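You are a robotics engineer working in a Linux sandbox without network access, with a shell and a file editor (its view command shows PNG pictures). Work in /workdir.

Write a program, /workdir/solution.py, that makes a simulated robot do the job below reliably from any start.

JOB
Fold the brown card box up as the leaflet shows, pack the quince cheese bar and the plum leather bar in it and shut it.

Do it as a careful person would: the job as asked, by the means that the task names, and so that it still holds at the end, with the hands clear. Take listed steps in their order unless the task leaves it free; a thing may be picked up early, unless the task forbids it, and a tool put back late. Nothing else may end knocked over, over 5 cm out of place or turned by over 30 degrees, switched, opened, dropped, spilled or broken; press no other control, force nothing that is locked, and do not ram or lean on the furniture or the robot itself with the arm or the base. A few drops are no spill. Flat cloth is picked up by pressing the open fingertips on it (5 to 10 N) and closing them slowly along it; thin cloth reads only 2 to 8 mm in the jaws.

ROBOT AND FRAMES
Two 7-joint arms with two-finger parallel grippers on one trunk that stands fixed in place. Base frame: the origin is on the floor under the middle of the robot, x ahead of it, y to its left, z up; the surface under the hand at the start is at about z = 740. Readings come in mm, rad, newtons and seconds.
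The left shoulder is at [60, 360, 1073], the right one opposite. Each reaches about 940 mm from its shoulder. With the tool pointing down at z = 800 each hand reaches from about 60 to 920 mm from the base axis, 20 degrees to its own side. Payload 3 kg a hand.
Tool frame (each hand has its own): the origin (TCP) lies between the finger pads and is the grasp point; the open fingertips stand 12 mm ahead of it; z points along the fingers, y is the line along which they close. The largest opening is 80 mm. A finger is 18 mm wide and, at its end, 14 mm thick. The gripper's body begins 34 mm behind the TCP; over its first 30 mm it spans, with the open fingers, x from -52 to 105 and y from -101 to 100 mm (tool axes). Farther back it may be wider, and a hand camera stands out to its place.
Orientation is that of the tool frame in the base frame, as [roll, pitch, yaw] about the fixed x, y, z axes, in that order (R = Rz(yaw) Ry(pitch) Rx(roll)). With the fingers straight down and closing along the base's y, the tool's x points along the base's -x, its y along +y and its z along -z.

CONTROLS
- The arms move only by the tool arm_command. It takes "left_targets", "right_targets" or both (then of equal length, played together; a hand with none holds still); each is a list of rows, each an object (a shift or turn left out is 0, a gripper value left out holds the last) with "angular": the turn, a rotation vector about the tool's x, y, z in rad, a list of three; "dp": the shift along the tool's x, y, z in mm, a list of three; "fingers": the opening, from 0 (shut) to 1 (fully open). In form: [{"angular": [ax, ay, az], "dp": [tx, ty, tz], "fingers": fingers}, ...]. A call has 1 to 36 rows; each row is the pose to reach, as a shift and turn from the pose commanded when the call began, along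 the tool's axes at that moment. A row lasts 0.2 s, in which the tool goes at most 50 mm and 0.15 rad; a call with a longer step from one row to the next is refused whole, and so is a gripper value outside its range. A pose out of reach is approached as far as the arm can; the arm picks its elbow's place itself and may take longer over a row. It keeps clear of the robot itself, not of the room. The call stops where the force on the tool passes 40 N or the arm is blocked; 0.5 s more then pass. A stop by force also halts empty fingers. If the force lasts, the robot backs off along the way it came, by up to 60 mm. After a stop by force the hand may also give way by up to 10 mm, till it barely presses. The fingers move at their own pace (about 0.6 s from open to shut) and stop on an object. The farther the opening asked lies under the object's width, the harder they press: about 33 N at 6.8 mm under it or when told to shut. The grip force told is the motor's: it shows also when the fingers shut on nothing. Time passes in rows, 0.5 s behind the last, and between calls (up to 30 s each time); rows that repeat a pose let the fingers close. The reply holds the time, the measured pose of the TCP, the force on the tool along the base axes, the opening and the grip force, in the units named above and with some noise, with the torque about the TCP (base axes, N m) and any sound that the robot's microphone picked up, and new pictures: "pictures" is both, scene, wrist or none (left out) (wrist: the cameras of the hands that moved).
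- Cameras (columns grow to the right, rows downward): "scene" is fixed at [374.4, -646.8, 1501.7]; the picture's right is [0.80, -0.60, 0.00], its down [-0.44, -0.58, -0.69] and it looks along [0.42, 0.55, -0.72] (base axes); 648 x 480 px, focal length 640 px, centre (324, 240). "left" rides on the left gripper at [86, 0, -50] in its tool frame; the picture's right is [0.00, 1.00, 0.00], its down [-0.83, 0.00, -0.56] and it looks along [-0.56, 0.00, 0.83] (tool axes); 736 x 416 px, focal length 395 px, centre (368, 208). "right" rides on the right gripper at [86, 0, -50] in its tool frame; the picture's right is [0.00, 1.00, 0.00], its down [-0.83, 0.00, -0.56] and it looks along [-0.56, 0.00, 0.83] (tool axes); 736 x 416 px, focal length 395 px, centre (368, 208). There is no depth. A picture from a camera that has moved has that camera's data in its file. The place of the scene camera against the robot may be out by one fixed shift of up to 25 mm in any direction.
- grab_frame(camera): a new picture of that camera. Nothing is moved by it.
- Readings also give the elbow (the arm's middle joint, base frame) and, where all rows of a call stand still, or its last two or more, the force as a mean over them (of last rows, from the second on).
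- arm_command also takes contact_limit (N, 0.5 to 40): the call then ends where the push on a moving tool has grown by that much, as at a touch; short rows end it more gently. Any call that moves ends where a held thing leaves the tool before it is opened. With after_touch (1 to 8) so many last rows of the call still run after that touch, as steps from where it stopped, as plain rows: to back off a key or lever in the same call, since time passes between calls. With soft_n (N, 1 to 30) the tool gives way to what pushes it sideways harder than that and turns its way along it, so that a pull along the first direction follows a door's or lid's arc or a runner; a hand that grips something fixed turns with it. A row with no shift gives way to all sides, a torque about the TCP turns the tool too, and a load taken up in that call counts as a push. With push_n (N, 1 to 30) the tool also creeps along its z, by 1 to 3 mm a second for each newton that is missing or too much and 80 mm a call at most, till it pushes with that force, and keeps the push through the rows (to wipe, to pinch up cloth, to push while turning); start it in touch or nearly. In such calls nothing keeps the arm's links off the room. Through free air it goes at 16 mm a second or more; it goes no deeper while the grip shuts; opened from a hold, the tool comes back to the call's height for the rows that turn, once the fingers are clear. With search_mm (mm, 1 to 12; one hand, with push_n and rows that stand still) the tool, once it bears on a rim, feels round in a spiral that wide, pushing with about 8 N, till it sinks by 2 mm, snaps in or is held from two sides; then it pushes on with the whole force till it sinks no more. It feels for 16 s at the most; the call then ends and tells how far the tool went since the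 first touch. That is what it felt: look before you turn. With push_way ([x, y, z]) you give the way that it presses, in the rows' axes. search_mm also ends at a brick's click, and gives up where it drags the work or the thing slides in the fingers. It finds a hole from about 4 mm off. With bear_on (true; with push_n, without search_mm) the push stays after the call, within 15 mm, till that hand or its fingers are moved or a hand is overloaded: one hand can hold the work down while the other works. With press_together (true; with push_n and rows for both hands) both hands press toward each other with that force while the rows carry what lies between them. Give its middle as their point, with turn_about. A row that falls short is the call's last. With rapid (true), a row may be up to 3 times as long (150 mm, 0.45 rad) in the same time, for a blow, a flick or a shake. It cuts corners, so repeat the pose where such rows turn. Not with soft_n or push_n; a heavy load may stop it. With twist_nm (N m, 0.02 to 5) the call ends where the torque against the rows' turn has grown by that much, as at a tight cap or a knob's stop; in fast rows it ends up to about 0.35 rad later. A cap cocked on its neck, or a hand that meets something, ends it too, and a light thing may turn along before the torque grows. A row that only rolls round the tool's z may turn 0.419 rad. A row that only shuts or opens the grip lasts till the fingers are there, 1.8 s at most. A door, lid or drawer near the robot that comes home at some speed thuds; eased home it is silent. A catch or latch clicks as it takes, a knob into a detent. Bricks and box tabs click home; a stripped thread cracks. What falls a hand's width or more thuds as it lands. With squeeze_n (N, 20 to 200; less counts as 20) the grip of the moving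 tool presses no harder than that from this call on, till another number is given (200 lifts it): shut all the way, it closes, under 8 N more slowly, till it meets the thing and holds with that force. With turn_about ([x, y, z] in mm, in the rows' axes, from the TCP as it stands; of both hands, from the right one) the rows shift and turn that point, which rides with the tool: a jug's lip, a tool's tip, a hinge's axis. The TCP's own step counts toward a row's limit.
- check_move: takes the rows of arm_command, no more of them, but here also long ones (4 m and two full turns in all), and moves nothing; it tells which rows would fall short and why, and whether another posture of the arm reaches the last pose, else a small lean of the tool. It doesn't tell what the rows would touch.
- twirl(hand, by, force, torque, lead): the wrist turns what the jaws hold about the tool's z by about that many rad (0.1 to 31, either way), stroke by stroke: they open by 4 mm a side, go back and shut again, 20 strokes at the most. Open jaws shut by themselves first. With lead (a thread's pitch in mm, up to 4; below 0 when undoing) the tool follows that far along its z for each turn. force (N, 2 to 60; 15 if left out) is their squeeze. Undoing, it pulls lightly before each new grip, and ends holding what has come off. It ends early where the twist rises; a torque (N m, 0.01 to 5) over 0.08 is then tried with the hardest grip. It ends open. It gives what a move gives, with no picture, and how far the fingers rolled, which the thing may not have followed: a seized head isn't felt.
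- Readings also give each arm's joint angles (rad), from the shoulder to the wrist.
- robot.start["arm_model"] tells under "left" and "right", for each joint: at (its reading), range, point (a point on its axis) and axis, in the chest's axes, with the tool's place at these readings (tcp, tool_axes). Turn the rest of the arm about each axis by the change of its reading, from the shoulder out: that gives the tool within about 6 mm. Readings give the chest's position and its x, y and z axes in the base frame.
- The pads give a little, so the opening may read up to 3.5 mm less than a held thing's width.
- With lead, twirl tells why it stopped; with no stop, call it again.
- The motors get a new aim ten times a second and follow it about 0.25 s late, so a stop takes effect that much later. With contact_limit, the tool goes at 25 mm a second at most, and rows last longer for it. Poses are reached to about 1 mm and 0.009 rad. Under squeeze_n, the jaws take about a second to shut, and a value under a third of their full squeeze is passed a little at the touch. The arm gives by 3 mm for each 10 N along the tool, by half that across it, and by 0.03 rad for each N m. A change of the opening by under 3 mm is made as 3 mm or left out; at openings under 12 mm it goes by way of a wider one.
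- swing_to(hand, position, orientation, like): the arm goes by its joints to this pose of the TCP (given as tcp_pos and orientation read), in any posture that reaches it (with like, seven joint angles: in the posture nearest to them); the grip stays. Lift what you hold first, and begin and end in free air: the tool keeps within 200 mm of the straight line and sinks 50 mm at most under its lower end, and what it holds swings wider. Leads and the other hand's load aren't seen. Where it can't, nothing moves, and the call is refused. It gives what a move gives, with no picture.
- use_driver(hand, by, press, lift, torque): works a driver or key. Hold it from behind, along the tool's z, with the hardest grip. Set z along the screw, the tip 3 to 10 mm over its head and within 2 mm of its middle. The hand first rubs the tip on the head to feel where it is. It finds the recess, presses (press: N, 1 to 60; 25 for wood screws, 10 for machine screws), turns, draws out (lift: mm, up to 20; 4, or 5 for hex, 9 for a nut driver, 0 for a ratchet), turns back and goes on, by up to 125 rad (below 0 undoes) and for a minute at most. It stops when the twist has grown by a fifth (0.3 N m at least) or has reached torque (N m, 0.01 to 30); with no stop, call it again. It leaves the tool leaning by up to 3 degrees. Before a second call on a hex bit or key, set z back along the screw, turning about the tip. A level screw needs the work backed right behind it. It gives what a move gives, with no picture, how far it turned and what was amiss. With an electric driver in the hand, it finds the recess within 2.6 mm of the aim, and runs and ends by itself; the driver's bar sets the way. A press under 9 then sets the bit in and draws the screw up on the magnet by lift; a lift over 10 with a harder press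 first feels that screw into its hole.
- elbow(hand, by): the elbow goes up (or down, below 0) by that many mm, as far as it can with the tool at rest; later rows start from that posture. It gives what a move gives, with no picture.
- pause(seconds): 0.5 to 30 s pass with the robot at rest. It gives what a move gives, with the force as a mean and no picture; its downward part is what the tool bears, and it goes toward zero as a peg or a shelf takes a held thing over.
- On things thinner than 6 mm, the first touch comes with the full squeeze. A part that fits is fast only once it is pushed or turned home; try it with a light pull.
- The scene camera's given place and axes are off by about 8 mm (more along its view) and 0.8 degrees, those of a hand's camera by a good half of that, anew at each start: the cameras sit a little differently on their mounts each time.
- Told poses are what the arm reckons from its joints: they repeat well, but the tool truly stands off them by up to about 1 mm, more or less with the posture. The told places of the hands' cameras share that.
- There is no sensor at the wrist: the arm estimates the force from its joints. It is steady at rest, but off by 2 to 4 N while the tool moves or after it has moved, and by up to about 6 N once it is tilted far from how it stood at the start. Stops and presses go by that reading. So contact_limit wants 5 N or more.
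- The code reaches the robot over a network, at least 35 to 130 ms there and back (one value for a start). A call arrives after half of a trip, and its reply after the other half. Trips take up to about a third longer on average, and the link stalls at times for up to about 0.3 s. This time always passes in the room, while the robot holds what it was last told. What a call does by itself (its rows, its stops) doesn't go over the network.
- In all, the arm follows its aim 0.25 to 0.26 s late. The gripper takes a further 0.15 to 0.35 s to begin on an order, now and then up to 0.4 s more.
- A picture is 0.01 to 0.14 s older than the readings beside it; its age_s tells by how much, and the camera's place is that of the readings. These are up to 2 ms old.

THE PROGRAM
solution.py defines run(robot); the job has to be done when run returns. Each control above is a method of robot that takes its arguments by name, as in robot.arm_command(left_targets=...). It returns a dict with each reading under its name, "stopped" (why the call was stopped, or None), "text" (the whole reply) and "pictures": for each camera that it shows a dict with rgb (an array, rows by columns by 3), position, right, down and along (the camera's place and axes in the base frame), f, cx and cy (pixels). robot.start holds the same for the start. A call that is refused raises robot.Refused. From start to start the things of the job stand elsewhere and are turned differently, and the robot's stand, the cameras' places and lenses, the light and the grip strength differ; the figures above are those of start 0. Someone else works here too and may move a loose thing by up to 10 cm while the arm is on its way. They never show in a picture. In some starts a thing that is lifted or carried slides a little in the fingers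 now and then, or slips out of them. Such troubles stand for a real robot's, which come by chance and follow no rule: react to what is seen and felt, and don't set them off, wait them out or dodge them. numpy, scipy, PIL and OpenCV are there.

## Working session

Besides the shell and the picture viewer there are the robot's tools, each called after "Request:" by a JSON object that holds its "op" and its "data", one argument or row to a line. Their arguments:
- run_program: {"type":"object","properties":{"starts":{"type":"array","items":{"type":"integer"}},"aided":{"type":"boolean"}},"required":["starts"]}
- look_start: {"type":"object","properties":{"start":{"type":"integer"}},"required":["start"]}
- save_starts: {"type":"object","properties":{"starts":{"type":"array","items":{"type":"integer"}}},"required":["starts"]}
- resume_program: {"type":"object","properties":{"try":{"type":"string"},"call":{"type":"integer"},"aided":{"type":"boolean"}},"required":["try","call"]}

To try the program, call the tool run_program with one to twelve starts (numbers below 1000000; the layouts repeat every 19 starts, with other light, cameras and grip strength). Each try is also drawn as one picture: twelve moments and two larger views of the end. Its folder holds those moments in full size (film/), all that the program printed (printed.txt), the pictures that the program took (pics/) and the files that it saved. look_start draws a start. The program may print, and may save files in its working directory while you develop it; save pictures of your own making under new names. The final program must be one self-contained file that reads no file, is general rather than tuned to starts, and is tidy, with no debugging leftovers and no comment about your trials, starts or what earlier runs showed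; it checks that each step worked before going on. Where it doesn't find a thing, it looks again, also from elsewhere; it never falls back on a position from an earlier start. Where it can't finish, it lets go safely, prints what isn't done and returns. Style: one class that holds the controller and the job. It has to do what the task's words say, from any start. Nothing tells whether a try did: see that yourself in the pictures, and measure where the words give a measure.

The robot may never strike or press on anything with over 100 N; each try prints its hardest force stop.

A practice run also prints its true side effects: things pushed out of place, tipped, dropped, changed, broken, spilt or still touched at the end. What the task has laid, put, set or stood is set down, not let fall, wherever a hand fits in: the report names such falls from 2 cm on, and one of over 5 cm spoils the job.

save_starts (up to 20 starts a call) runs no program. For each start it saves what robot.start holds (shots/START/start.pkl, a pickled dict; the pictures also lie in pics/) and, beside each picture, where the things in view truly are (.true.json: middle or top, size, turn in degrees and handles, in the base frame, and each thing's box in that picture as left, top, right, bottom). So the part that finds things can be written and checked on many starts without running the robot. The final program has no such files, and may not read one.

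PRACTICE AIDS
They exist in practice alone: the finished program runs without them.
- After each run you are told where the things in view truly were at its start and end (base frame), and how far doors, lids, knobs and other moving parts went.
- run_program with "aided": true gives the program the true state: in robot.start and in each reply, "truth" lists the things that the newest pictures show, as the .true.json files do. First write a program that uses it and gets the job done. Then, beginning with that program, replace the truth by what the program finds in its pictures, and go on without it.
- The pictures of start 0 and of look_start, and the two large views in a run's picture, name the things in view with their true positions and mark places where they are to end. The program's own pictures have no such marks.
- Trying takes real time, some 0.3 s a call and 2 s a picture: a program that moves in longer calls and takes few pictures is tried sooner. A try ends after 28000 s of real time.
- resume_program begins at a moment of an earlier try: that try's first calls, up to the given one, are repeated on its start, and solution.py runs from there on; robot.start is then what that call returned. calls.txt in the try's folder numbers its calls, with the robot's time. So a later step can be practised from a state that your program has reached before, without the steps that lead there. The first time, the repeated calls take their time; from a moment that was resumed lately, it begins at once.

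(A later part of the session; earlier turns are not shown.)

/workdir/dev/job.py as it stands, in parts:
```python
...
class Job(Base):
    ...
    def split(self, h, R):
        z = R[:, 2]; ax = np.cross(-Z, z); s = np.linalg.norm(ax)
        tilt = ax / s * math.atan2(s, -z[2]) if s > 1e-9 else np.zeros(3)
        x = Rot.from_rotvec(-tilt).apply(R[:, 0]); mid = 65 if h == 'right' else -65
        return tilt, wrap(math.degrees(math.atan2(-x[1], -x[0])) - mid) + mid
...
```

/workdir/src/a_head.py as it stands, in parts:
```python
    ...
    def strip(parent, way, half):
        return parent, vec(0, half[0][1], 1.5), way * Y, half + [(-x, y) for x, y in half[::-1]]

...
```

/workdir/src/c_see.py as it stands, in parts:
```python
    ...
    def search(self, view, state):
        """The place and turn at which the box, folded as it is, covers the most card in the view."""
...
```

```bash
cd /workdir && awk '/ c49 /,/ c75 /' runs/042_start0/trace.txt | cut -c1-260; echo; awk '/ c57 /,/ c71 /' runs/042_start3/trace.txt | cut -c1-200; grep -c . runs/042_start0/calls.txt; sed -n 52,60p runs/042_start0/calls.txt | cut -c1-300
```

```text
ok c57 t103 a side bent | s-=50
  look 58 r t103 sh0.90 (91 -166 -4.2) s-=49 err x-2.5 y-0.4 yaw-0.2 s--0.6
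    c59 t106 r[525, -160, 767] o79.4 F[0, 0, 0] s-=50 box[615.0, -166.0, 742.0, 176.0]
    c60 t110 r[558, -162, 764] o22.8 F[-8, -2, 20] s-=110 box[631.0, -167.0, 741.0, 175.0]
    c61 t116  s-=110 box[632.0, -167.0, 741.0, 176.0]
    c62 t118 r[530, -160, 823] o67.6 F[2, -2, 0] s-=63 box[635.0, -168.0, 742.0, 176.0]
    c63 t120 r[575, -268, 970] o79.4 F[0, 0, 0] s-=63 box[635.0, -168.0, 742.0, 176.0]
  look 64 r t120 sh0.93 (111 -169 -5.0) s-=64 err x-2.8 y-0.8 yaw-1.0 s-0.3
    c65 t123 r[521, -210, 774] o33.4 F[0, 1, 2] s-=63 box[635.0, -168.0, 742.0, 176.0]
    c66 t124 r[522, -210, 774] o3.0 F[1, 2, 2] s-=63 box[633.0, -169.0, 741.0, 175.0]
    c67 t126 r[502, -210, 774] o2.7 F[0, 2, 1] s-=64 box[610.0, -160.0, 741.0, -180.0]
    c68 t127 r[501, -211, 773] o33.8 F[0, 2, 1] s-=63 box[609.0, -160.0, 742.0, -180.0]
    c69 t128 r[478, -210, 819] o33.8 F[1, 2, -1] s-=63 box[609.0, -160.0, 742.0, -180.0]
    c70 t131 r[579, -264, 970] o79.4 F[-1, 0, 0] s-=63 box[609.0, -160.0, 742.0, -180.0]
  look 71 r t131 sh0.88 (86 -160 -0.4) s-=63 err x-2.2 y-0.5 yaw-0.4 s-0.1
    c72 t134 r[518, -158, 767] o79.4 F[1, -1, 2] s-=63 box[609.0, -160.0, 742.0, -180.0]
    c73 t138 r[552, -159, 764] o23.6 F[-7, -5, 19] s-=118 box[620.0, -159.0, 741.0, 180.0]
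    c74 t144  s-=118 box[620.0, -159.0, 741.0, 180.0]
    c75 t147 r[524, -159, 824] o67.6 F[0, 0, 0] s-=69 box[624.0, -159.0, 742.0, 180.0]
    c76 t148 r[576, -264, 970] o79.4 F[0, 1, 0] s-=69 box[624.0, -159.0, 742.0, 180.0]
  look 77 r t148 sh0.95 (100 -160 -0.7) s-=69 err x-2.7 y-0.8 yaw-0.7 s--0.1
    c78 t151 r[516, -209, 775] o33.8 F[0, 1, 1] s-=69 box[624.0, -159.0, 742.0, 180.0]
    c79 t152 r[516, -209, 775] o3.0 F[2, 2, 2] s-=69 box[621.0, -159.0, 741.0, 179.0]
    c80 t154 r[503, -210, 775] o3.0 F[2, 0, 2] s-=69 box[608.0, -160.0, 742.0, 180.0]
    c81 t155 r[504, -210, 774] o33.8 F[-1, 0, 1] s-=69 box[608.0, -160.0, 742.0, 180.0]
    c82 t156 r[484, -210, 822] o33.8 F[1, 0, -1] s-=69 box[608.0, -160.0, 742.0, 180.0]
    c83 t158 r[578, -264, 970] o80.2 F[0, -1, 1] s-=69 box[608.0, -160.0, 742.0, 180.0]
  look 84 r t158 sh0.89 (85 -160 -0.8) s-=69 err x-1.7 y-0.2 yaw-0.8 s--0.2
    c85 t161 r[517, -160, 766] o80.2 F[0, -2, 0] s-=69 box[608.0, -160.0, 742.0, 180.0]
    c86 t165 r[550, -160, 764] o24.7 F[-8, -3, 20] e-+=-2 e--=-2 s-=135 box[609.0, -159.0, 741.0, 180.0]
    c87 t172  e-+=-3 e--=-3 s-=136 box[610.0, -159.0, 741.0, 180.0]
    c88 t174 r[523, -160, 823] o67.6 F[2, -2, 0] s-=80 box[613.0, -159.0, 742.0, 180.0]
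    c89 t176 r[575, -264, 970] o79.8 F[0, 0, 1] s-=80 box[613.0, -159.0, 742.0, 180.0]
  look 90 r t176 sh0.88 (89 -160 -0.7) s-=80 err x-2.8 y-0.7 yaw-0.7 s-0.1
ok c90 t176 a side stand | s-=80
    c91 t177 r[639, -264, 970] o79.8 F[0, 0, -1] s-=80 box[613.0, -159.0, 742.0, 180.0]
  look 92 r t177 sh0.86 (89 -159 -0.8) s+=1 err x-3.0 y0.1 yaw-0.8 s+0.6
    c93 t180 r[512, -207, 777] o33.4 F[0, 0, 1] s-=80 box[613.0, -159.0, 742.0, 180.0]
    c94 t181 r[512, -207, 777] o3.0 F[2, 0, 2] s-=80 box[610.0, -160.0, 741.0, 179.0]
  !! 95 right hand out of reach, approached as far as the arm can: row 25 (row 25: joint 1, 7 at its end (1 is at the shoulder); short by 8.0 mm and 0.157 rad)
    c95 t187 r[678, -134, 781] o2.7 F[0, 0, 0] s-=87 box[603.0, -208.0, 743.0, 16.0]
    c96 t189 r[680, -135, 841] o39.9 F[0, 0, 1] s-=80 box[603.0, -208.0, 742.0, 16.0]
    c97 t194 r[579, -284, 970] o79.8 F[1, 0, 0] s-=80 box[603.0, -208.0, 742.0, 16.0]
  look 98 r t194 sh0.90 (79 -209 -164.2) s+=4 err x-2.9 y-0.8 yaw-0.2 s+3.0
    c99 t197 r[599, -317, 970] o79.8 F[0, 1, 0] s-=80 box[603.0, -208.0, 742.0, 16.0]
  look 100 r t197 sh0.90 (80 -210 -164.3) s+=3 err x-2.4 y-1.8 yaw-0.3 s+2.4
    c101 t200 r[681, -136, 777] o34.6 F[0, 0, 1] s-=80 box[603.0, -208.0, 742.0, 16.0]
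    c102 t201 r[681, -136, 777] o3.0 F[0, 0, 1] s-=81 box[600.0, -208.0, 742.0, 16.0]
    c103 t203 r[706, -130, 777] o3.0 F[-1, 0, 2] s-=81 box[609.0, -177.0, 742.0, 0.0]
    c104 t204 r[706, -131, 777] o33.8 F[0, -1, 2] s-=80 box[609.0, -177.0, 742.0, 0.0]
    c105 t205 r[714, -131, 827] o33.8 F[1, -1, 0] s-=80 box[609.0, -177.0, 742.0, 0.0]
    c106 t207 r[578, -284, 970] o79.8 F[0, -1, 0] s-=80 box[609.0, -177.0, 742.0, 0.0]
  look 107 r t207 sh0.83 (85 -179 179.4) s+=2 err x-2.8 y-1.6 yaw-0.6 s+1.0
    c108 t212 r[484, -177, 752] o49.8 F[0, 6, -1] s-=80 box[609.0, -177.0, 742.0, 0.0]
    c109 t213 r[484, -177, 753] o3.0 F[1, 4, 0] s-=80 s+=18 box[610.0, -177.0, 742.0, 0.0]
    c110 t216 r[525, -177, 777] o3.0 F[0, -2, 7] s-=80 s+=102 box[609.0, -179.0, 741.0, -1.0]
    c111 t218 r[488, -178, 818] o59.7 F[0, 0, -2] s-=80 s+=50 box[610.0, -180.0, 742.0, -1.0]
    c112 t221 r[576, -282, 970] o79.4 F[1, 0, 0] s-=80 s+=50 box[610.0, -180.0, 742.0, -1.0]
  look 113 r t221 sh0.92 (86 -182 178.2) s+=51 err x-2.9 y-1.7 yaw-0.8 s+1.4
ok c113 t221 a side bent | s+=50
  look 114 r t221 sh0.92 (86 -182 178.2) s+=51 err x-2.8 y-1.7 yaw-0.8 s+1.2
    c115 t223 r[518, -180, 766] o79.4 F[0, -1, 1] s-=80 s+=50 box[610.0, -180.0, 742.0, -1.0]
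    c116 t227 r[552, -180, 764] o24.3 F[-7, -7, 22] s-=80 s+=135 box[612.0, -179.0, 741.0, -1.0]
    c117 t234  s-=80 e+-=-2 s+=135 e++=-2 box[612.0, -179.0, 741.0, -1.0]
    c118 t236 r[525, -180, 823] o68.0 F[1, 0, -1] s-=80 s+=79 box[615.0, -179.0, 742.0, -1.0]
    c119 t238 r[575, -286, 969] o79.8 F[1, 1, -1] s-=80 s+=79 box[615.0, -179.0, 742.0, -1.0]
  look 120 r t238 sh0.84 (91 -180 178.3) s+=80 err x-3.2 y-1.5 yaw-0.7 s+0.6
ok c120 t238 a side stand | s+=79
    c121 t240 r[607, -309, 971] o79.8 F[1, 0, 1] s-=80 s+=79 box[615.0, -179.0, 742.0, -1.0]
  look 122 r t240 sh0.87 (91 -180 178.4)  err x-3.3 y-1.4 yaw-0.6
  ear e++ 0 true -1.2
  ear e-+ 0 true -1.1
    c123 t243 r[517, -126, 777] o33.8 F[0, 0, 0] s-=80 s+=79 box[615.0, -179.0, 742.0, -1.0]
    c124 t244 r[517, -127, 777] o3.0 F[1, 1, 0] s-=80 s+=80 box[614.0, -180.0, 742.0, -2.0]
    c125 t245 r[491, -8, 777] o3.0 F[2, 0, 0] s-=80 s+=80 box[589.0, -58.0, 742.0, 0.0]
    c126 t246 r[491, -9, 777] o33.8 F[0, 1, 0] s-=80 s+=79 box[589.0, -58.0, 742.0, 0.0]
    c127 t248 r[482, -9, 827] o33.8 F[1, 1, 0] s-=80 s+=79 box[589.0, -58.0, 742.0, 0.0]
    c128 t250 r[588, -189, 970] o80.2 F[0, 0, 1] s-=80 s+=79 box[589.0, -58.0, 742.0, 0.0]
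  look 129 r t250 sh0.89 (65 -61 179.5)  err x-2.5 y-2.6 yaw-0.5
  ear e++ 0 true -1.2
  ear e-+ 0 true -1.1
    c130 t253 l[589, 68, 970] o79.8 F[0, 1, 0] s-=80 s+=79 box[589.0, -58.0, 742.0, 0.0]
  look 131 l t253 sh0.83 (68 -57 179.5)  err x-0.0 y1.2 yaw-0.5
    c132 t255 l[591, 124, 763] o49.8 F[0, 0, 1] s-=80 s+=79 box[589.0, -58.0, 742.0, 0.0]
    c133 t257 l[592, 123, 755] o50.2 F[-4, 1, 14] s-=80 s+=79 box[589.0, -59.0, 742.0, 0.0]
  look 134 r t257 sh0.91 (65 -61 179.7)  err x-2.6 y-1.7 yaw-0.3
  ear e++ 0 true -1.2
  ear e-+ 0 true -1.1
    c135 t259 r[490, -185, 780] o39.9 F[0, -1, 2] s-=80 s+=79 box[590.0, -59.0, 742.0, 0.0]
    c136 t260 r[490, -185, 781] o2.7 F[3, 1, 1] s-=80 s+=82 box[589.0, -59.0, 742.0, 0.0]
    c137 t264 r[513, -106, 785] o2.7 F[4, 7, 2] back=-2 s-=80 s+=82 e++=148 box[587.0, -60.0, 742.0, -1.0]
    c138 t268  back=-2 s-=80 s+=82 e++=148 box[587.0, -60.0, 742.0, -1.0]
    c139 t271 r[526, -144, 831] o29.6 F[1, 0, 0] s-=80 s+=79 e++=84 box[587.0, -60.0, 742.0, -1.0]
    c140 t275 r[683, -185, 781] o39.9 F[1, -2, 1] s-=80 s+=79 e++=84 box[587.0, -60.0, 742.0, -1.0]
    c141 t276 r[682, -186, 781] o2.7 F[0, 1, 0] s-=83 s+=79 e++=84 box[587.0, -60.0, 742.0, -1.0]
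    c142 t281 r[661, -110, 784] o2.7 F[-1, -4, 1] e-+=147 s-=83 s+=79 e++=84 box[588.0, -60.0, 742.0, -1.0]
    c143 t284  e-+=147 s-=84 s+=79 e++=84 box[588.0, -60.0, 742.0, -1.0]
    c144 t288 r[646, -143, 831] o29.6 F[1, 0, 0] e-+=84 s-=80 s+=79 e++=84 box[587.0, -59.0, 742.0, -1.0]
    c145 t289 l[591, 124, 810] o49.8 F[0, 0, 2] e-+=84 s-=80 s+=79 e++=84 box[587.0, -59.0, 742.0, -1.0]
    c146 t292 l[540, 421, 1000] o79.8 F[0, 0, 1] e-+=84 s-=80 s+=79 e++=84 box[587.0, -59.0, 742.0, -1.0]
    c147 t296 r[585, -190, 970] o79.8 F[1, 1, 0] e-+=84 s-=80 s+=79 e++=84 box[587.0, -59.0, 742.0, -1.0]
  look 148 r t296 sh0.84 (64 -59 178.7)  err x-2.3 y0.4 yaw-0.3
  ear e++ 84 true 84.2
  ear e-+ 83 true 83.5
ok c148 t296 ears are not folded in | e-+=84 e++=84
    c149 t298 r[539, -420, 1000] o79.8 F[0, 0, 0] e-+=84 s-=80 s+=79 e++=84 box[587.0, -59.0, 742.0, -1.0]
    c150 t301 l[588, 70, 970] o79.8 F[0, 1, 1] e-+=84 s-=80 s+=79 e++=84 box[587.0, -59.0, 742.0, -1.0]
  look 151 l t301 sh0.85 (66 -58 178.6)  err x0.2 y1.0 yaw-0.4
  ear e+- 0 true -1.3
  ear e-- 0 true -1.2
    c152 t304 r[585, -186, 970] o79.8 F[0, 0, 0] e-+=84 s-=80 s+=79 e++=84 box[587.0, -59.0, 742.0, -1.0]
  look 153 r t304 sh0.94 (64 -59 178.7)  err x-2.3 y0.2 yaw-0.3
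    c154 t306 r[581, -229, 764] o49.8 F[1, 0, 1] e-+=84 s-=80 s+=79 e++=84 box[587.0, -59.0, 742.0, -1.0]
    c155 t308 r[582, -229, 755] o50.2 F[-2, -2, 14] e-+=84 s-=80 s+=79 e++=84 box[587.0, -59.0, 742.0, -1.0]
  look 156 l t308 sh0.86 (66 -57 178.6)  err x0.3 y1.5 yaw-0.4
  ear e+- 0 true -1.3
  ear e-- 0 true -1.2
    c157 t310 l[493, 70, 781] o39.9 F[-1, 0, 2] e-+=84 s-=80 s+=79 e++=84 box[587.0, -59.0, 742.0, -1.0]
    c158 t311 l[493, 70, 781] o2.7 F[0, 0, 2] e-+=84 s-=80 s+=83 e++=84 box[587.0, -59.0, 742.0, -1.0]
    c159 t316 l[514, -10, 785] o2.7 F[3, -6, 0] e-+=84 inner=2 front=-3 s-=80 e+-=148 s+=82 e++=84 box[586.0, -57.0, 743.0, -1.0]
    c160 t319  e-+=84 inner=2 front=-3 s-=80 e+-=148 s+=82 e++=84 box[586.0, -57.0, 743.0, -1.0]
    c161 t322 l[528, 27, 832] o29.6 F[-1, 1, 0] e-+=84 s-=80 e+-=84 s+=80 e++=84 box[586.0, -57.0, 742.0, 0.0]
    c162 t326 l[686, 65, 781] o39.5 F[-2, 0, 2] e-+=84 s-=80 e+-=84 s+=80 e++=84 box[586.0, -57.0, 742.0, 0.0]
    c163 t328 l[685, 65, 782] o2.7 F[-2, -1, 2] e-+=84 s-=82 e+-=84 s+=80 e++=84 box[586.0, -57.0, 742.0, -1.0]
    c164 t332 l[663, -8, 784] o2.7 F[-1, 7, 3] e-+=84 e--=146 s-=83 e+-=84 s+=80 e++=84 box[587.0, -58.0, 742.0, -1.0]
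    c165 t336  e-+=84 e--=146 s-=83 e+-=84 s+=80 e++=84 box[587.0, -58.0, 742.0, -1.0]
    c166 t339 l[649, 24, 831] o30.0 F[0, 0, 0] e-+=84 e--=83 s-=80 e+-=84 s+=80 e++=84 box[586.0, -59.0, 742.0, 0.0]
    c167 t340 r[581, -228, 811] o49.8 F[0, 0, -1] e-+=84 e--=83 s-=80 e+-=84 s+=80 e++=84 box[586.0, -59.0, 742.0, 0.0]
    c168 t342 r[540, -420, 1000] o79.8 F[1, 0, 1] e-+=84 e--=83 s-=80 e+-=84 s+=80 e++=84 box[586.0, -59.0, 742.0, 0.0]
    c169 t346 l[590, 72, 970] o80.2 F[0, -1, 1] e-+=84 e--=83 s-=80 e+-=84 s+=80 e++=84 box[586.0, -59.0, 742.0, 0.0]
  look 170 l t346 sh0.92 (65 -58 179.0)  err x-0.5 y0.7 yaw-1.0
  ear e+- 85 true 84.2
  ear e-- 84 true 83.4
ok c170 t346 ears are not folded in | e--=83 e+-=84
    c171 t350 l[540, 420, 999] o80.2 F[-1, 1, 1] e-+=84 e--=83 s-=80 e+-=84 s+=80 e++=84 box[586.0, -59.0, 742.0, 0.0]
    c172 t352 r[582, -212, 970] o79.8 F[0, 0, -1] e-+=84 e--=83 s-=80 e+-=84 s+=80 e++=84 box[586.0, -59.0, 742.0, 0.0]
  look 173 r t352 sh0.97 (62 -59 179.0) front=0 err x-2.6 y0.2 yaw-1.0 front0.3
  !! 174 right hand out of reach, approached as far as the arm can: row 18 (row 18: joint 1, 5 at its end (1 is at the shoulder); short by 15.0 mm and 0.052 rad)
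    c174 t356 r[467, -178, 782] o35.7 F[2, 6, 0] e-+=84 e--=83 s-=80 e+-=84 s+=80 e++=84 box[586.0, -59.0, 742.0, 0.0]
    c175 t358 r[445, -178, 785] o41.8 F[2, 5, -1] e-+=84 e--=83 s-=80 e+-=84 s+=80 e++=84 box[586.0, -59.0, 742.0, 0.0]
    c176 t362 r[580, -213, 970] o79.8 F[1, 0, -1] e-+=84 e--=83 s-=80 e+-=84 s+=80 e++=84 box[586.0, -59.0, 742.0, 0.0]
  look 177 r t362 sh0.97 (62 -59 179.0) front=0 err x-2.6 y0.0 yaw-1.0 front0.2
  !! 178 right hand out of reach, approached as far as the arm can: row 18 (row 18: joint 1, 5 at its end (1 is at the shoulder); short by 15.0 mm and 0.052 rad)
    c178 t366 r[467, -178, 782] o35.7 F[1, 5, 0] e-+=84 e--=83 s-=80 e+-=84 s+=80 e++=84 box[586.0, -59.0, 742.0, 0.0]
    c179 t368 r[446, -178, 786] o41.8 F[1, 5, -2] e-+=84 e--=83 s-=80 e+-=84 s+=80 e++=84 box[586.0, -59.0, 742.0, 0.0]
    c180 t372 r[580, -213, 970] o79.8 F[-2, 0, -1] e-+=84 e--=83 s-=80 e+-=84 s+=80 e++=84 box[586.0, -59.0, 742.0, 0.0]
  look 181 r t372 sh0.95 (62 -59 179.0) front=0 err x-2.6 y0.1 yaw-1.0 front0.3
  !! 182 right hand out of reach, approached as far as the arm can: row 18 (row 18: joint 1, 5 at its end (1 is at the shoulder); short by 13.0 mm and 0.052 rad)
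    c182 t376 r[466, -178, 781] o35.7 F[1, 4, -1] e-+=84 e--=83 s-=80 e+-=84 s+=80 e++=84 box[586.0, -59.0, 742.0, 0.0]
    c183 t378 r[444, -178, 784] o41.8 F[1, 5, -2] e-+=84 e--=83 s-=80 e+-=84 s+=80 e++=84 box[586.0, -59.0, 742.0, 0.0]
    c184 t382 r[581, -212, 970] o79.8 F[0, 0, 0] e-+=84 e--=83 s-=80 e+-=84 s+=80 e++=84 box[586.0, -59.0, 742.0, 0.0]
  look 185 r t382 sh0.97 (62 -59 179.0) front=0 err x-2.5 y0.1 yaw-1.0 front0.2
  !! 186 right hand out of reach, approached as far as the arm can: row 18 (row 18: joint 1, 5 at its end (1 is at the shoulder); short by 15.0 mm and 0.052 rad)
    c186 t386 r[467, -178, 783] o36.1 F[1, 6, -1] e-+=84 e--=83 s-=80 e+-=84 s+=80 e++=84 box[586.0, -59.0, 742.0, 0.0]
    c187 t388 r[445, -178, 786] o42.2 F[1, 5, -2] e-+=84 e--=83 s-=80 e+-=84 s+=80 e++=84 box[586.0, -59.0, 742.0, 0.0]
    c188 t391 r[581, -212, 970] o80.2 F[0, -1, -1] e-+=84 e--=83 s-=80 e+-=84 s+=80 e++=84 box[586.0, -59.0, 742.0, 0.0]
  look 189 r t391 sh0.97 (62 -59 179.0) front=0 err x-2.8 y-0.0 yaw-1.0 front0.2
    c190 t394 r[539, -421, 1000] o80.2 F[1, 0, -1] e-+=84 e--=83 s-=80 e+-=84 s+=80 e++=84 box[586.0, -59.0, 742.0, 0.0]
80
52 105.3 s arm_command
53 106.9 s arm_command
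54 109.5 s arm_command
55 111.7 s arm_command
56 112.6 s arm_command
57 114.2 s arm_command
58 115.0 s arm_command
59 116.8 s arm_command
60 117.6 s arm_command
```

```bash
cd /workdir && cat > dev/tr.py <<'EOF'
"""tr.py RUN FROM TO : the trace, with only the angles that changed"""
import sys,re
d,a,b=sys.argv[1],int(sys.argv[2]),int(sys.argv[3]); last={}
for l in open(f'/workdir/runs/{d.replace("_","_start")}/trace.txt'):
    m=re.match(r'\s*(?:ok c|c|look |!! |bar )(\d+)',l)
    if m: n=int(m[1])
    elif not last: continue
    l=l.strip()
    if l.startswith('c'):
        now=dict(re.findall(r'(\S+)=(\S+)',l)); box=re.search(r'box\[(.*)\]',l); 
        if box: now['box']=box[1].replace('.0','').replace(' ','')
        head=re.sub(r' \S+=\S+','',l.split(' box[')[0]).replace(', ',',')
        l=head+' '+' '.join(f'{k}={v}' for k,v in now.items() if last.get(k)!=v)+''.join(f' {k}=0' for k in last if k not in now); last=now
    if a<=n<=b: print(l[:230])
EOF
python3 dev/tr.py 042_0 49 66; grep -h "out of reach" runs/04[012]*/trace.txt | sed 's/approached as far as the arm can//' | cut -c1-170 | awk '{k=$3 $10 $11 $12 $13; if(!(k in s)){s[k]=1;print}}' | head -20
```

```text
look 49 r t97 sh0.95 (97 -148 10.8) s-=2 err x1.8 y0.3 yaw0.8 s-1.7
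c50 t99 r[610,-256,969] o80.1 F[0,-1,0]  
look 51 r t99 sh0.96 (97 -148 10.8) s-=3 err x1.6 y0.3 yaw0.8 s-2.5
c52 t105 r[497,-170,755] o50.0 F[0,2,0]  
c53 t107 r[498,-171,755] o2.7 F[0,2,2] s-=18 box=621,-148,742,-170
!! 54 right hand out of reach, approached as far as the arm can: row 9 (row 9: joint 5, 6 at its end (1 is at the shoulder); short by 7.0 mm and 0.175 rad)
c54 t110 r[525,-165,778] o2.7 F[-1,1,6] s-=84 box=618,-147,741,-169
!! 55 right hand out of reach, approached as far as the arm can: row 4 (row 4: joint 5, 6 at its end (1 is at the shoulder); short by 18.0 mm and 0.0 rad)
c55 t112 r[522,-166,787] o39.8 F[0,0,0] s-=42 box=637,-146,742,-171
!! 56 right hand out of reach, approached as far as the arm can: row 1 (row 1: joint 5, 6 at its end (1 is at the shoulder); short by 32.0 mm and 0.0 rad)
c56 t113 r[522,-167,797] o39.8 F[0,1,0] 
!! 57 right hand out of reach, approached as far as the arm can: row 4 (row 4: joint 5, 6 at its end (1 is at the shoulder); short by 20.0 mm and 0.0 rad)
c57 t114 r[519,-167,807] o45.7 F[0,0,0] 
!! 58 right hand out of reach, approached as far as the arm can: row 1 (row 1: joint 5, 6 at its end (1 is at the shoulder); short by 24.0 mm and 0.017 rad)
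c58 t115 r[518,-168,817] o45.7 F[0,1,0] 
!! 59 right hand out of reach, approached as far as the arm can: row 4 (row 4: joint 5, 6 at its end (1 is at the shoulder); short by 21.0 mm and 0.0 rad)
c59 t117 r[516,-169,826] o51.9 F[0,1,0] 
!! 60 right hand out of reach, approached as far as the arm can: row 1 (row 1: joint 5, 6 at its end (1 is at the shoulder); short by 33.0 mm and 0.017 rad)
c60 t118 r[514,-169,835] o51.9 F[0,1,-1] 
!! 61 right hand out of reach, approached as far as the arm can: row 4 (row 4: joint 5, 6 at its end (1 is at the shoulder); short by 21.0 mm and 0.0 rad)
c61 t119 r[513,-170,844] o57.8 F[0,0,-1] 
!! 62 right hand out of reach, approached as far as the arm can: row 1 (row 1: joint 5, 6 at its end (1 is at the shoulder); short by 23.0 mm and 0.017 rad)
c62 t120 r[511,-170,854] o57.8 F[0,0,0] 
!! 63 right hand out of reach, approached as far as the arm can: row 4 (row 4: joint 5, 6 at its end (1 is at the shoulder); short by 21.0 mm and 0.017 rad)
c63 t122 r[509,-171,863] o63.8 F[0,-1,0] 
!! 64 right hand out of reach, approached as far as the arm can: row 1 (row 1: joint 5, 6 at its end (1 is at the shoulder); short by 14.0 mm and 0.017 rad)
c64 t122 r[508,-171,872] o63.8 F[0,0,-1] 
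!! 65 right hand out of reach, approached as far as the arm can: row 4 (row 4: joint 5, 6 at its end (1 is at the shoulder); short by 21.0 mm and 0.017 rad)
c65 t124 r[504,-173,881] o69.9 F[1,0,0] 
!! 66 right hand out of reach, approached as far as the arm can: row 1 (row 1: joint 5, 6 at its end (1 is at the shoulder); short by 21.0 mm and 0.017 rad)
c66 t125 r[504,-174,889] o69.9 F[0,0,0] 
  !! 261 right hand out of reach, : row 25 (row 25: the arm is stretched; short by 9.0 mm and 0.052 rad)
  !! 262 right hand out of reach, : row 4 (row 4: the arm is stretched; short by 10.0 mm and 0.0 rad)
  !! 287 right hand out of reach, : row 4 (row 4: joint 4 at its end (1 is at the shoulder); short by 9.0 mm and 0.07 rad)
  !! 288 right hand out of reach, : row 5 (row 5: the arm is stretched; short by 10.0 mm and 0.0 rad)
  !! 54 right hand out of reach, : row 9 (row 9: joint 5, 6 at its end (1 is at the shoulder); short by 7.0 mm and 0.175 rad)
  !! 56 right hand out of reach, : row 1 (row 1: joint 5, 6 at its end (1 is at the shoulder); short by 32.0 mm and 0.0 rad)
  !! 70 right hand out of reach, : row 2 (row 2: joint 5, 6 at its end (1 is at the shoulder); short by 35.0 mm and 0.052 rad)
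  !! 95 right hand out of reach, : row 25 (row 25: joint 1, 7 at its end (1 is at the shoulder); short by 8.0 mm and 0.157 rad)
  !! 174 right hand out of reach, : row 18 (row 18: joint 1, 5 at its end (1 is at the shoulder); short by 15.0 mm and 0.052 rad)
```

```bash
cd /workdir && grep -H "heard" runs/03[5-9]*/trace.txt runs/04*/trace.txt runs/03[0-4]*/printed.txt 2>/dev/null | cut -c1-150 | head -40; python3 dev/tr.py 042_17 159 190; python3 dev/tr.py 042_7 167 186
```

```text
runs/041_start9/trace.txt:  !! 211 heard: click, click
runs/042_start15/trace.txt:  !! 303 heard: click, click
runs/042_start17/trace.txt:  !! 222 heard: click, click
runs/042_start6/trace.txt:  !! 220 heard: thud
runs/031_start14/printed.txt:   !! ['heard: click, click']
look 159 r t333 sh0.95 (62 -59 -179.9) front=28 err x-2.5 y1.2 yaw0.1 front-0.6
ok c159 t333 front wall raised | front=28
c160 t334 r[634,-188,970] o80.0 F[0,-4,1] 
look 161 r t334 sh0.90 (62 -59 -180.0) front=27 err x-2.7 y1.4 yaw0.0 front-0.8
c162 t338 l[633,71,969] o80.0 F[0,0,0] 
look 163 l t338 sh0.96 (64 -59 -179.9)  err x-0.8 y1.0 yaw0.1
c164 t339 l[634,31,812] o80.0 F[1,0,-1] 
c165 t341 l[635,31,800] o78.7 F[-1,0,8] s+=82 box=636,-60,741,0
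c166 t343 l[635,30,793] o59.3 F[0,-1,9] e--=85 s-=90 front=19 e+-=86 s+=91 e++=85
look 167 r t343 sh0.90 (62 -58 -180.0)  err x-2.8 y1.6 yaw0.0
c168 t347 r[634,-304,779] o50.0 F[1,0,1] e--=84 e-+=84 e++=86
c169 t350 r[633,-188,828] o49.8 F[2,-4,2] e--=101 s-=92 e-+=89 front=77 inner=5 top=6 e+-=104 s+=92 e++=89 box=637,-46,741,0
c170 t352 r[634,-131,800] o43.0 F[-1,-6,7] e--=103 e-+=90 front=90 inner=12 top=67 e+-=106 e++=90 box=637,-44,741,0
c171 t354 r[633,-127,767] o34.0 F[0,2,5] e--=102 front=89 inner=61 top=98 e+-=105 box=637,-45,741,0
c172 t355 r[632,-133,767] o22.6 F[0,1,7] e--=89 inner=62 top=97 e+-=90 box=637,-56,741,0
c173 t356 r[633,-135,767] o21.2 F[2,-1,6] e--=87 inner=68 top=92 e+-=89 box=637,-57,741,1
c174 t358 r[633,-137,768] o18.2 F[-1,0,5] inner=79 top=85 e+-=88 box=637,-58,741,0
c175 t358 r[632,-139,768] o16.4 F[2,3,4] e--=86 inner=88 top=80
c176 t359 r[632,-140,768] o16.4 F[0,2,4] inner=89 top=79 box=637,-59,741,0
c177 t360 r[633,-141,769] o16.0 F[-1,3,5] e--=85 e+-=86
c178 t361 r[633,-141,769] o13.6 F[0,-2,7] e--=84 inner=100 top=72 box=637,-60,741,0
c179 t362 r[633,-141,769] o13.3 F[-3,-9,9] e--=85 front=90 inner=102 top=70
c180 t363 r[633,-141,768] o10.4 F[-2,-7,5] e--=86 inner=108 e+-=87 box=637,-58,741,0
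c181 t364 r[633,-142,768] o10.9 F[1,0,5] inner=110
c182 t365 r[633,-142,768] o12.1 F[-1,2,5] e--=85 inner=111 box=637,-59,741,0
c183 t366 r[633,-142,768] o10.3 F[4,2,2] inner=110 e+-=86
c184 t366 r[633,-142,767] o9.4 F[1,-2,3] 
c185 t368 r[633,-142,766] o40.3 F[1,-3,1] e--=84 inner=108
c186 t369 r[633,-142,826] o40.3 F[-1,-1,1] 
c187 t370 r[633,-141,810] o0.0 F[0,-3,0] 
c188 t372 r[634,-141,805] o0.0 F[-4,-3,12] top=71
c189 t373 r[634,-141,805] o0.0 F[-6,-4,16] inner=107 top=72
c190 t374 r[634,-141,805] o0.0 F[-9,-5,23] inner=106
look 167 r t351 sh0.90 (67 -59 -179.4) front=28 err x1.0 y1.1 yaw0.6 front-0.7
c168 t354 l[587,70,970] o79.9 F[0,-2,-1] 
look 169 l t354 sh0.93 (66 -59 -179.4)  err x0.0 y0.7 yaw0.6
c170 t356 l[588,32,811] o79.9 F[0,0,0] 
c171 t358 l[589,32,800] o79.0 F[-1,1,9] s-=83 s+=84 box=588,-60,741,0
c172 t359 l[589,31,793] o61.5 F[-3,1,14] s-=90 front=25 s+=90
look 173 r t359 sh0.87 (67 -59 -179.3)  err x1.2 y0.5 yaw0.7
c174 t364 r[591,-305,784] o50.0 F[-1,-1,-2] front=24 box=589,-60,741,0
c175 t366 r[590,-190,828] o49.8 F[0,-3,-1] e--=90 e-+=89 e+-=90 front=82 top=6 inner=5 e++=89 box=590,-55,741,0
c176 t369 r[590,-131,799] o43.0 F[1,-2,1] e-+=90 front=90 top=75 inner=10 e++=90
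c177 t371 r[589,-130,766] o30.9 F[0,0,2] e--=89 top=98 inner=52 box=589,-56,741,0
c178 t372 r[589,-136,766] o22.5 F[0,3,1] e--=87 s-=91 e+-=87 front=89 s+=91 top=95 inner=64 box=589,-58,741,0
c179 t374 r[589,-139,768] o13.2 F[-1,-6,5] s-=92 front=90 s+=92 top=70 inner=102 box=590,-58,741,0
c180 t375 r[589,-140,767] o9.5 F[1,2,2] e--=88 inner=110 box=590,-56,741,0
c181 t376 r[589,-141,767] o10.6 F[0,4,-1] e--=87 e+-=86 top=69 inner=111 box=589,-57,741,0
c182 t376 r[588,-143,767] o11.8 F[-3,2,0] e--=85 e+-=85 box=589,-59,741,0
c183 t377 r[588,-143,767] o10.1 F[0,1,-1] e+-=84 top=70 inner=110 box=589,-60,741,0
c184 t378 r[589,-144,767] o9.2 F[-2,-1,1] e--=84 box=589,-60,741,1
c185 t379 r[590,-144,767] o40.3 F[2,0,0] front=88 top=69 inner=88
c186 t380 r[589,-144,826] o40.2 F[-2,-2,-2] front=87 top=68 inner=80 box=589,-60,742,1
```

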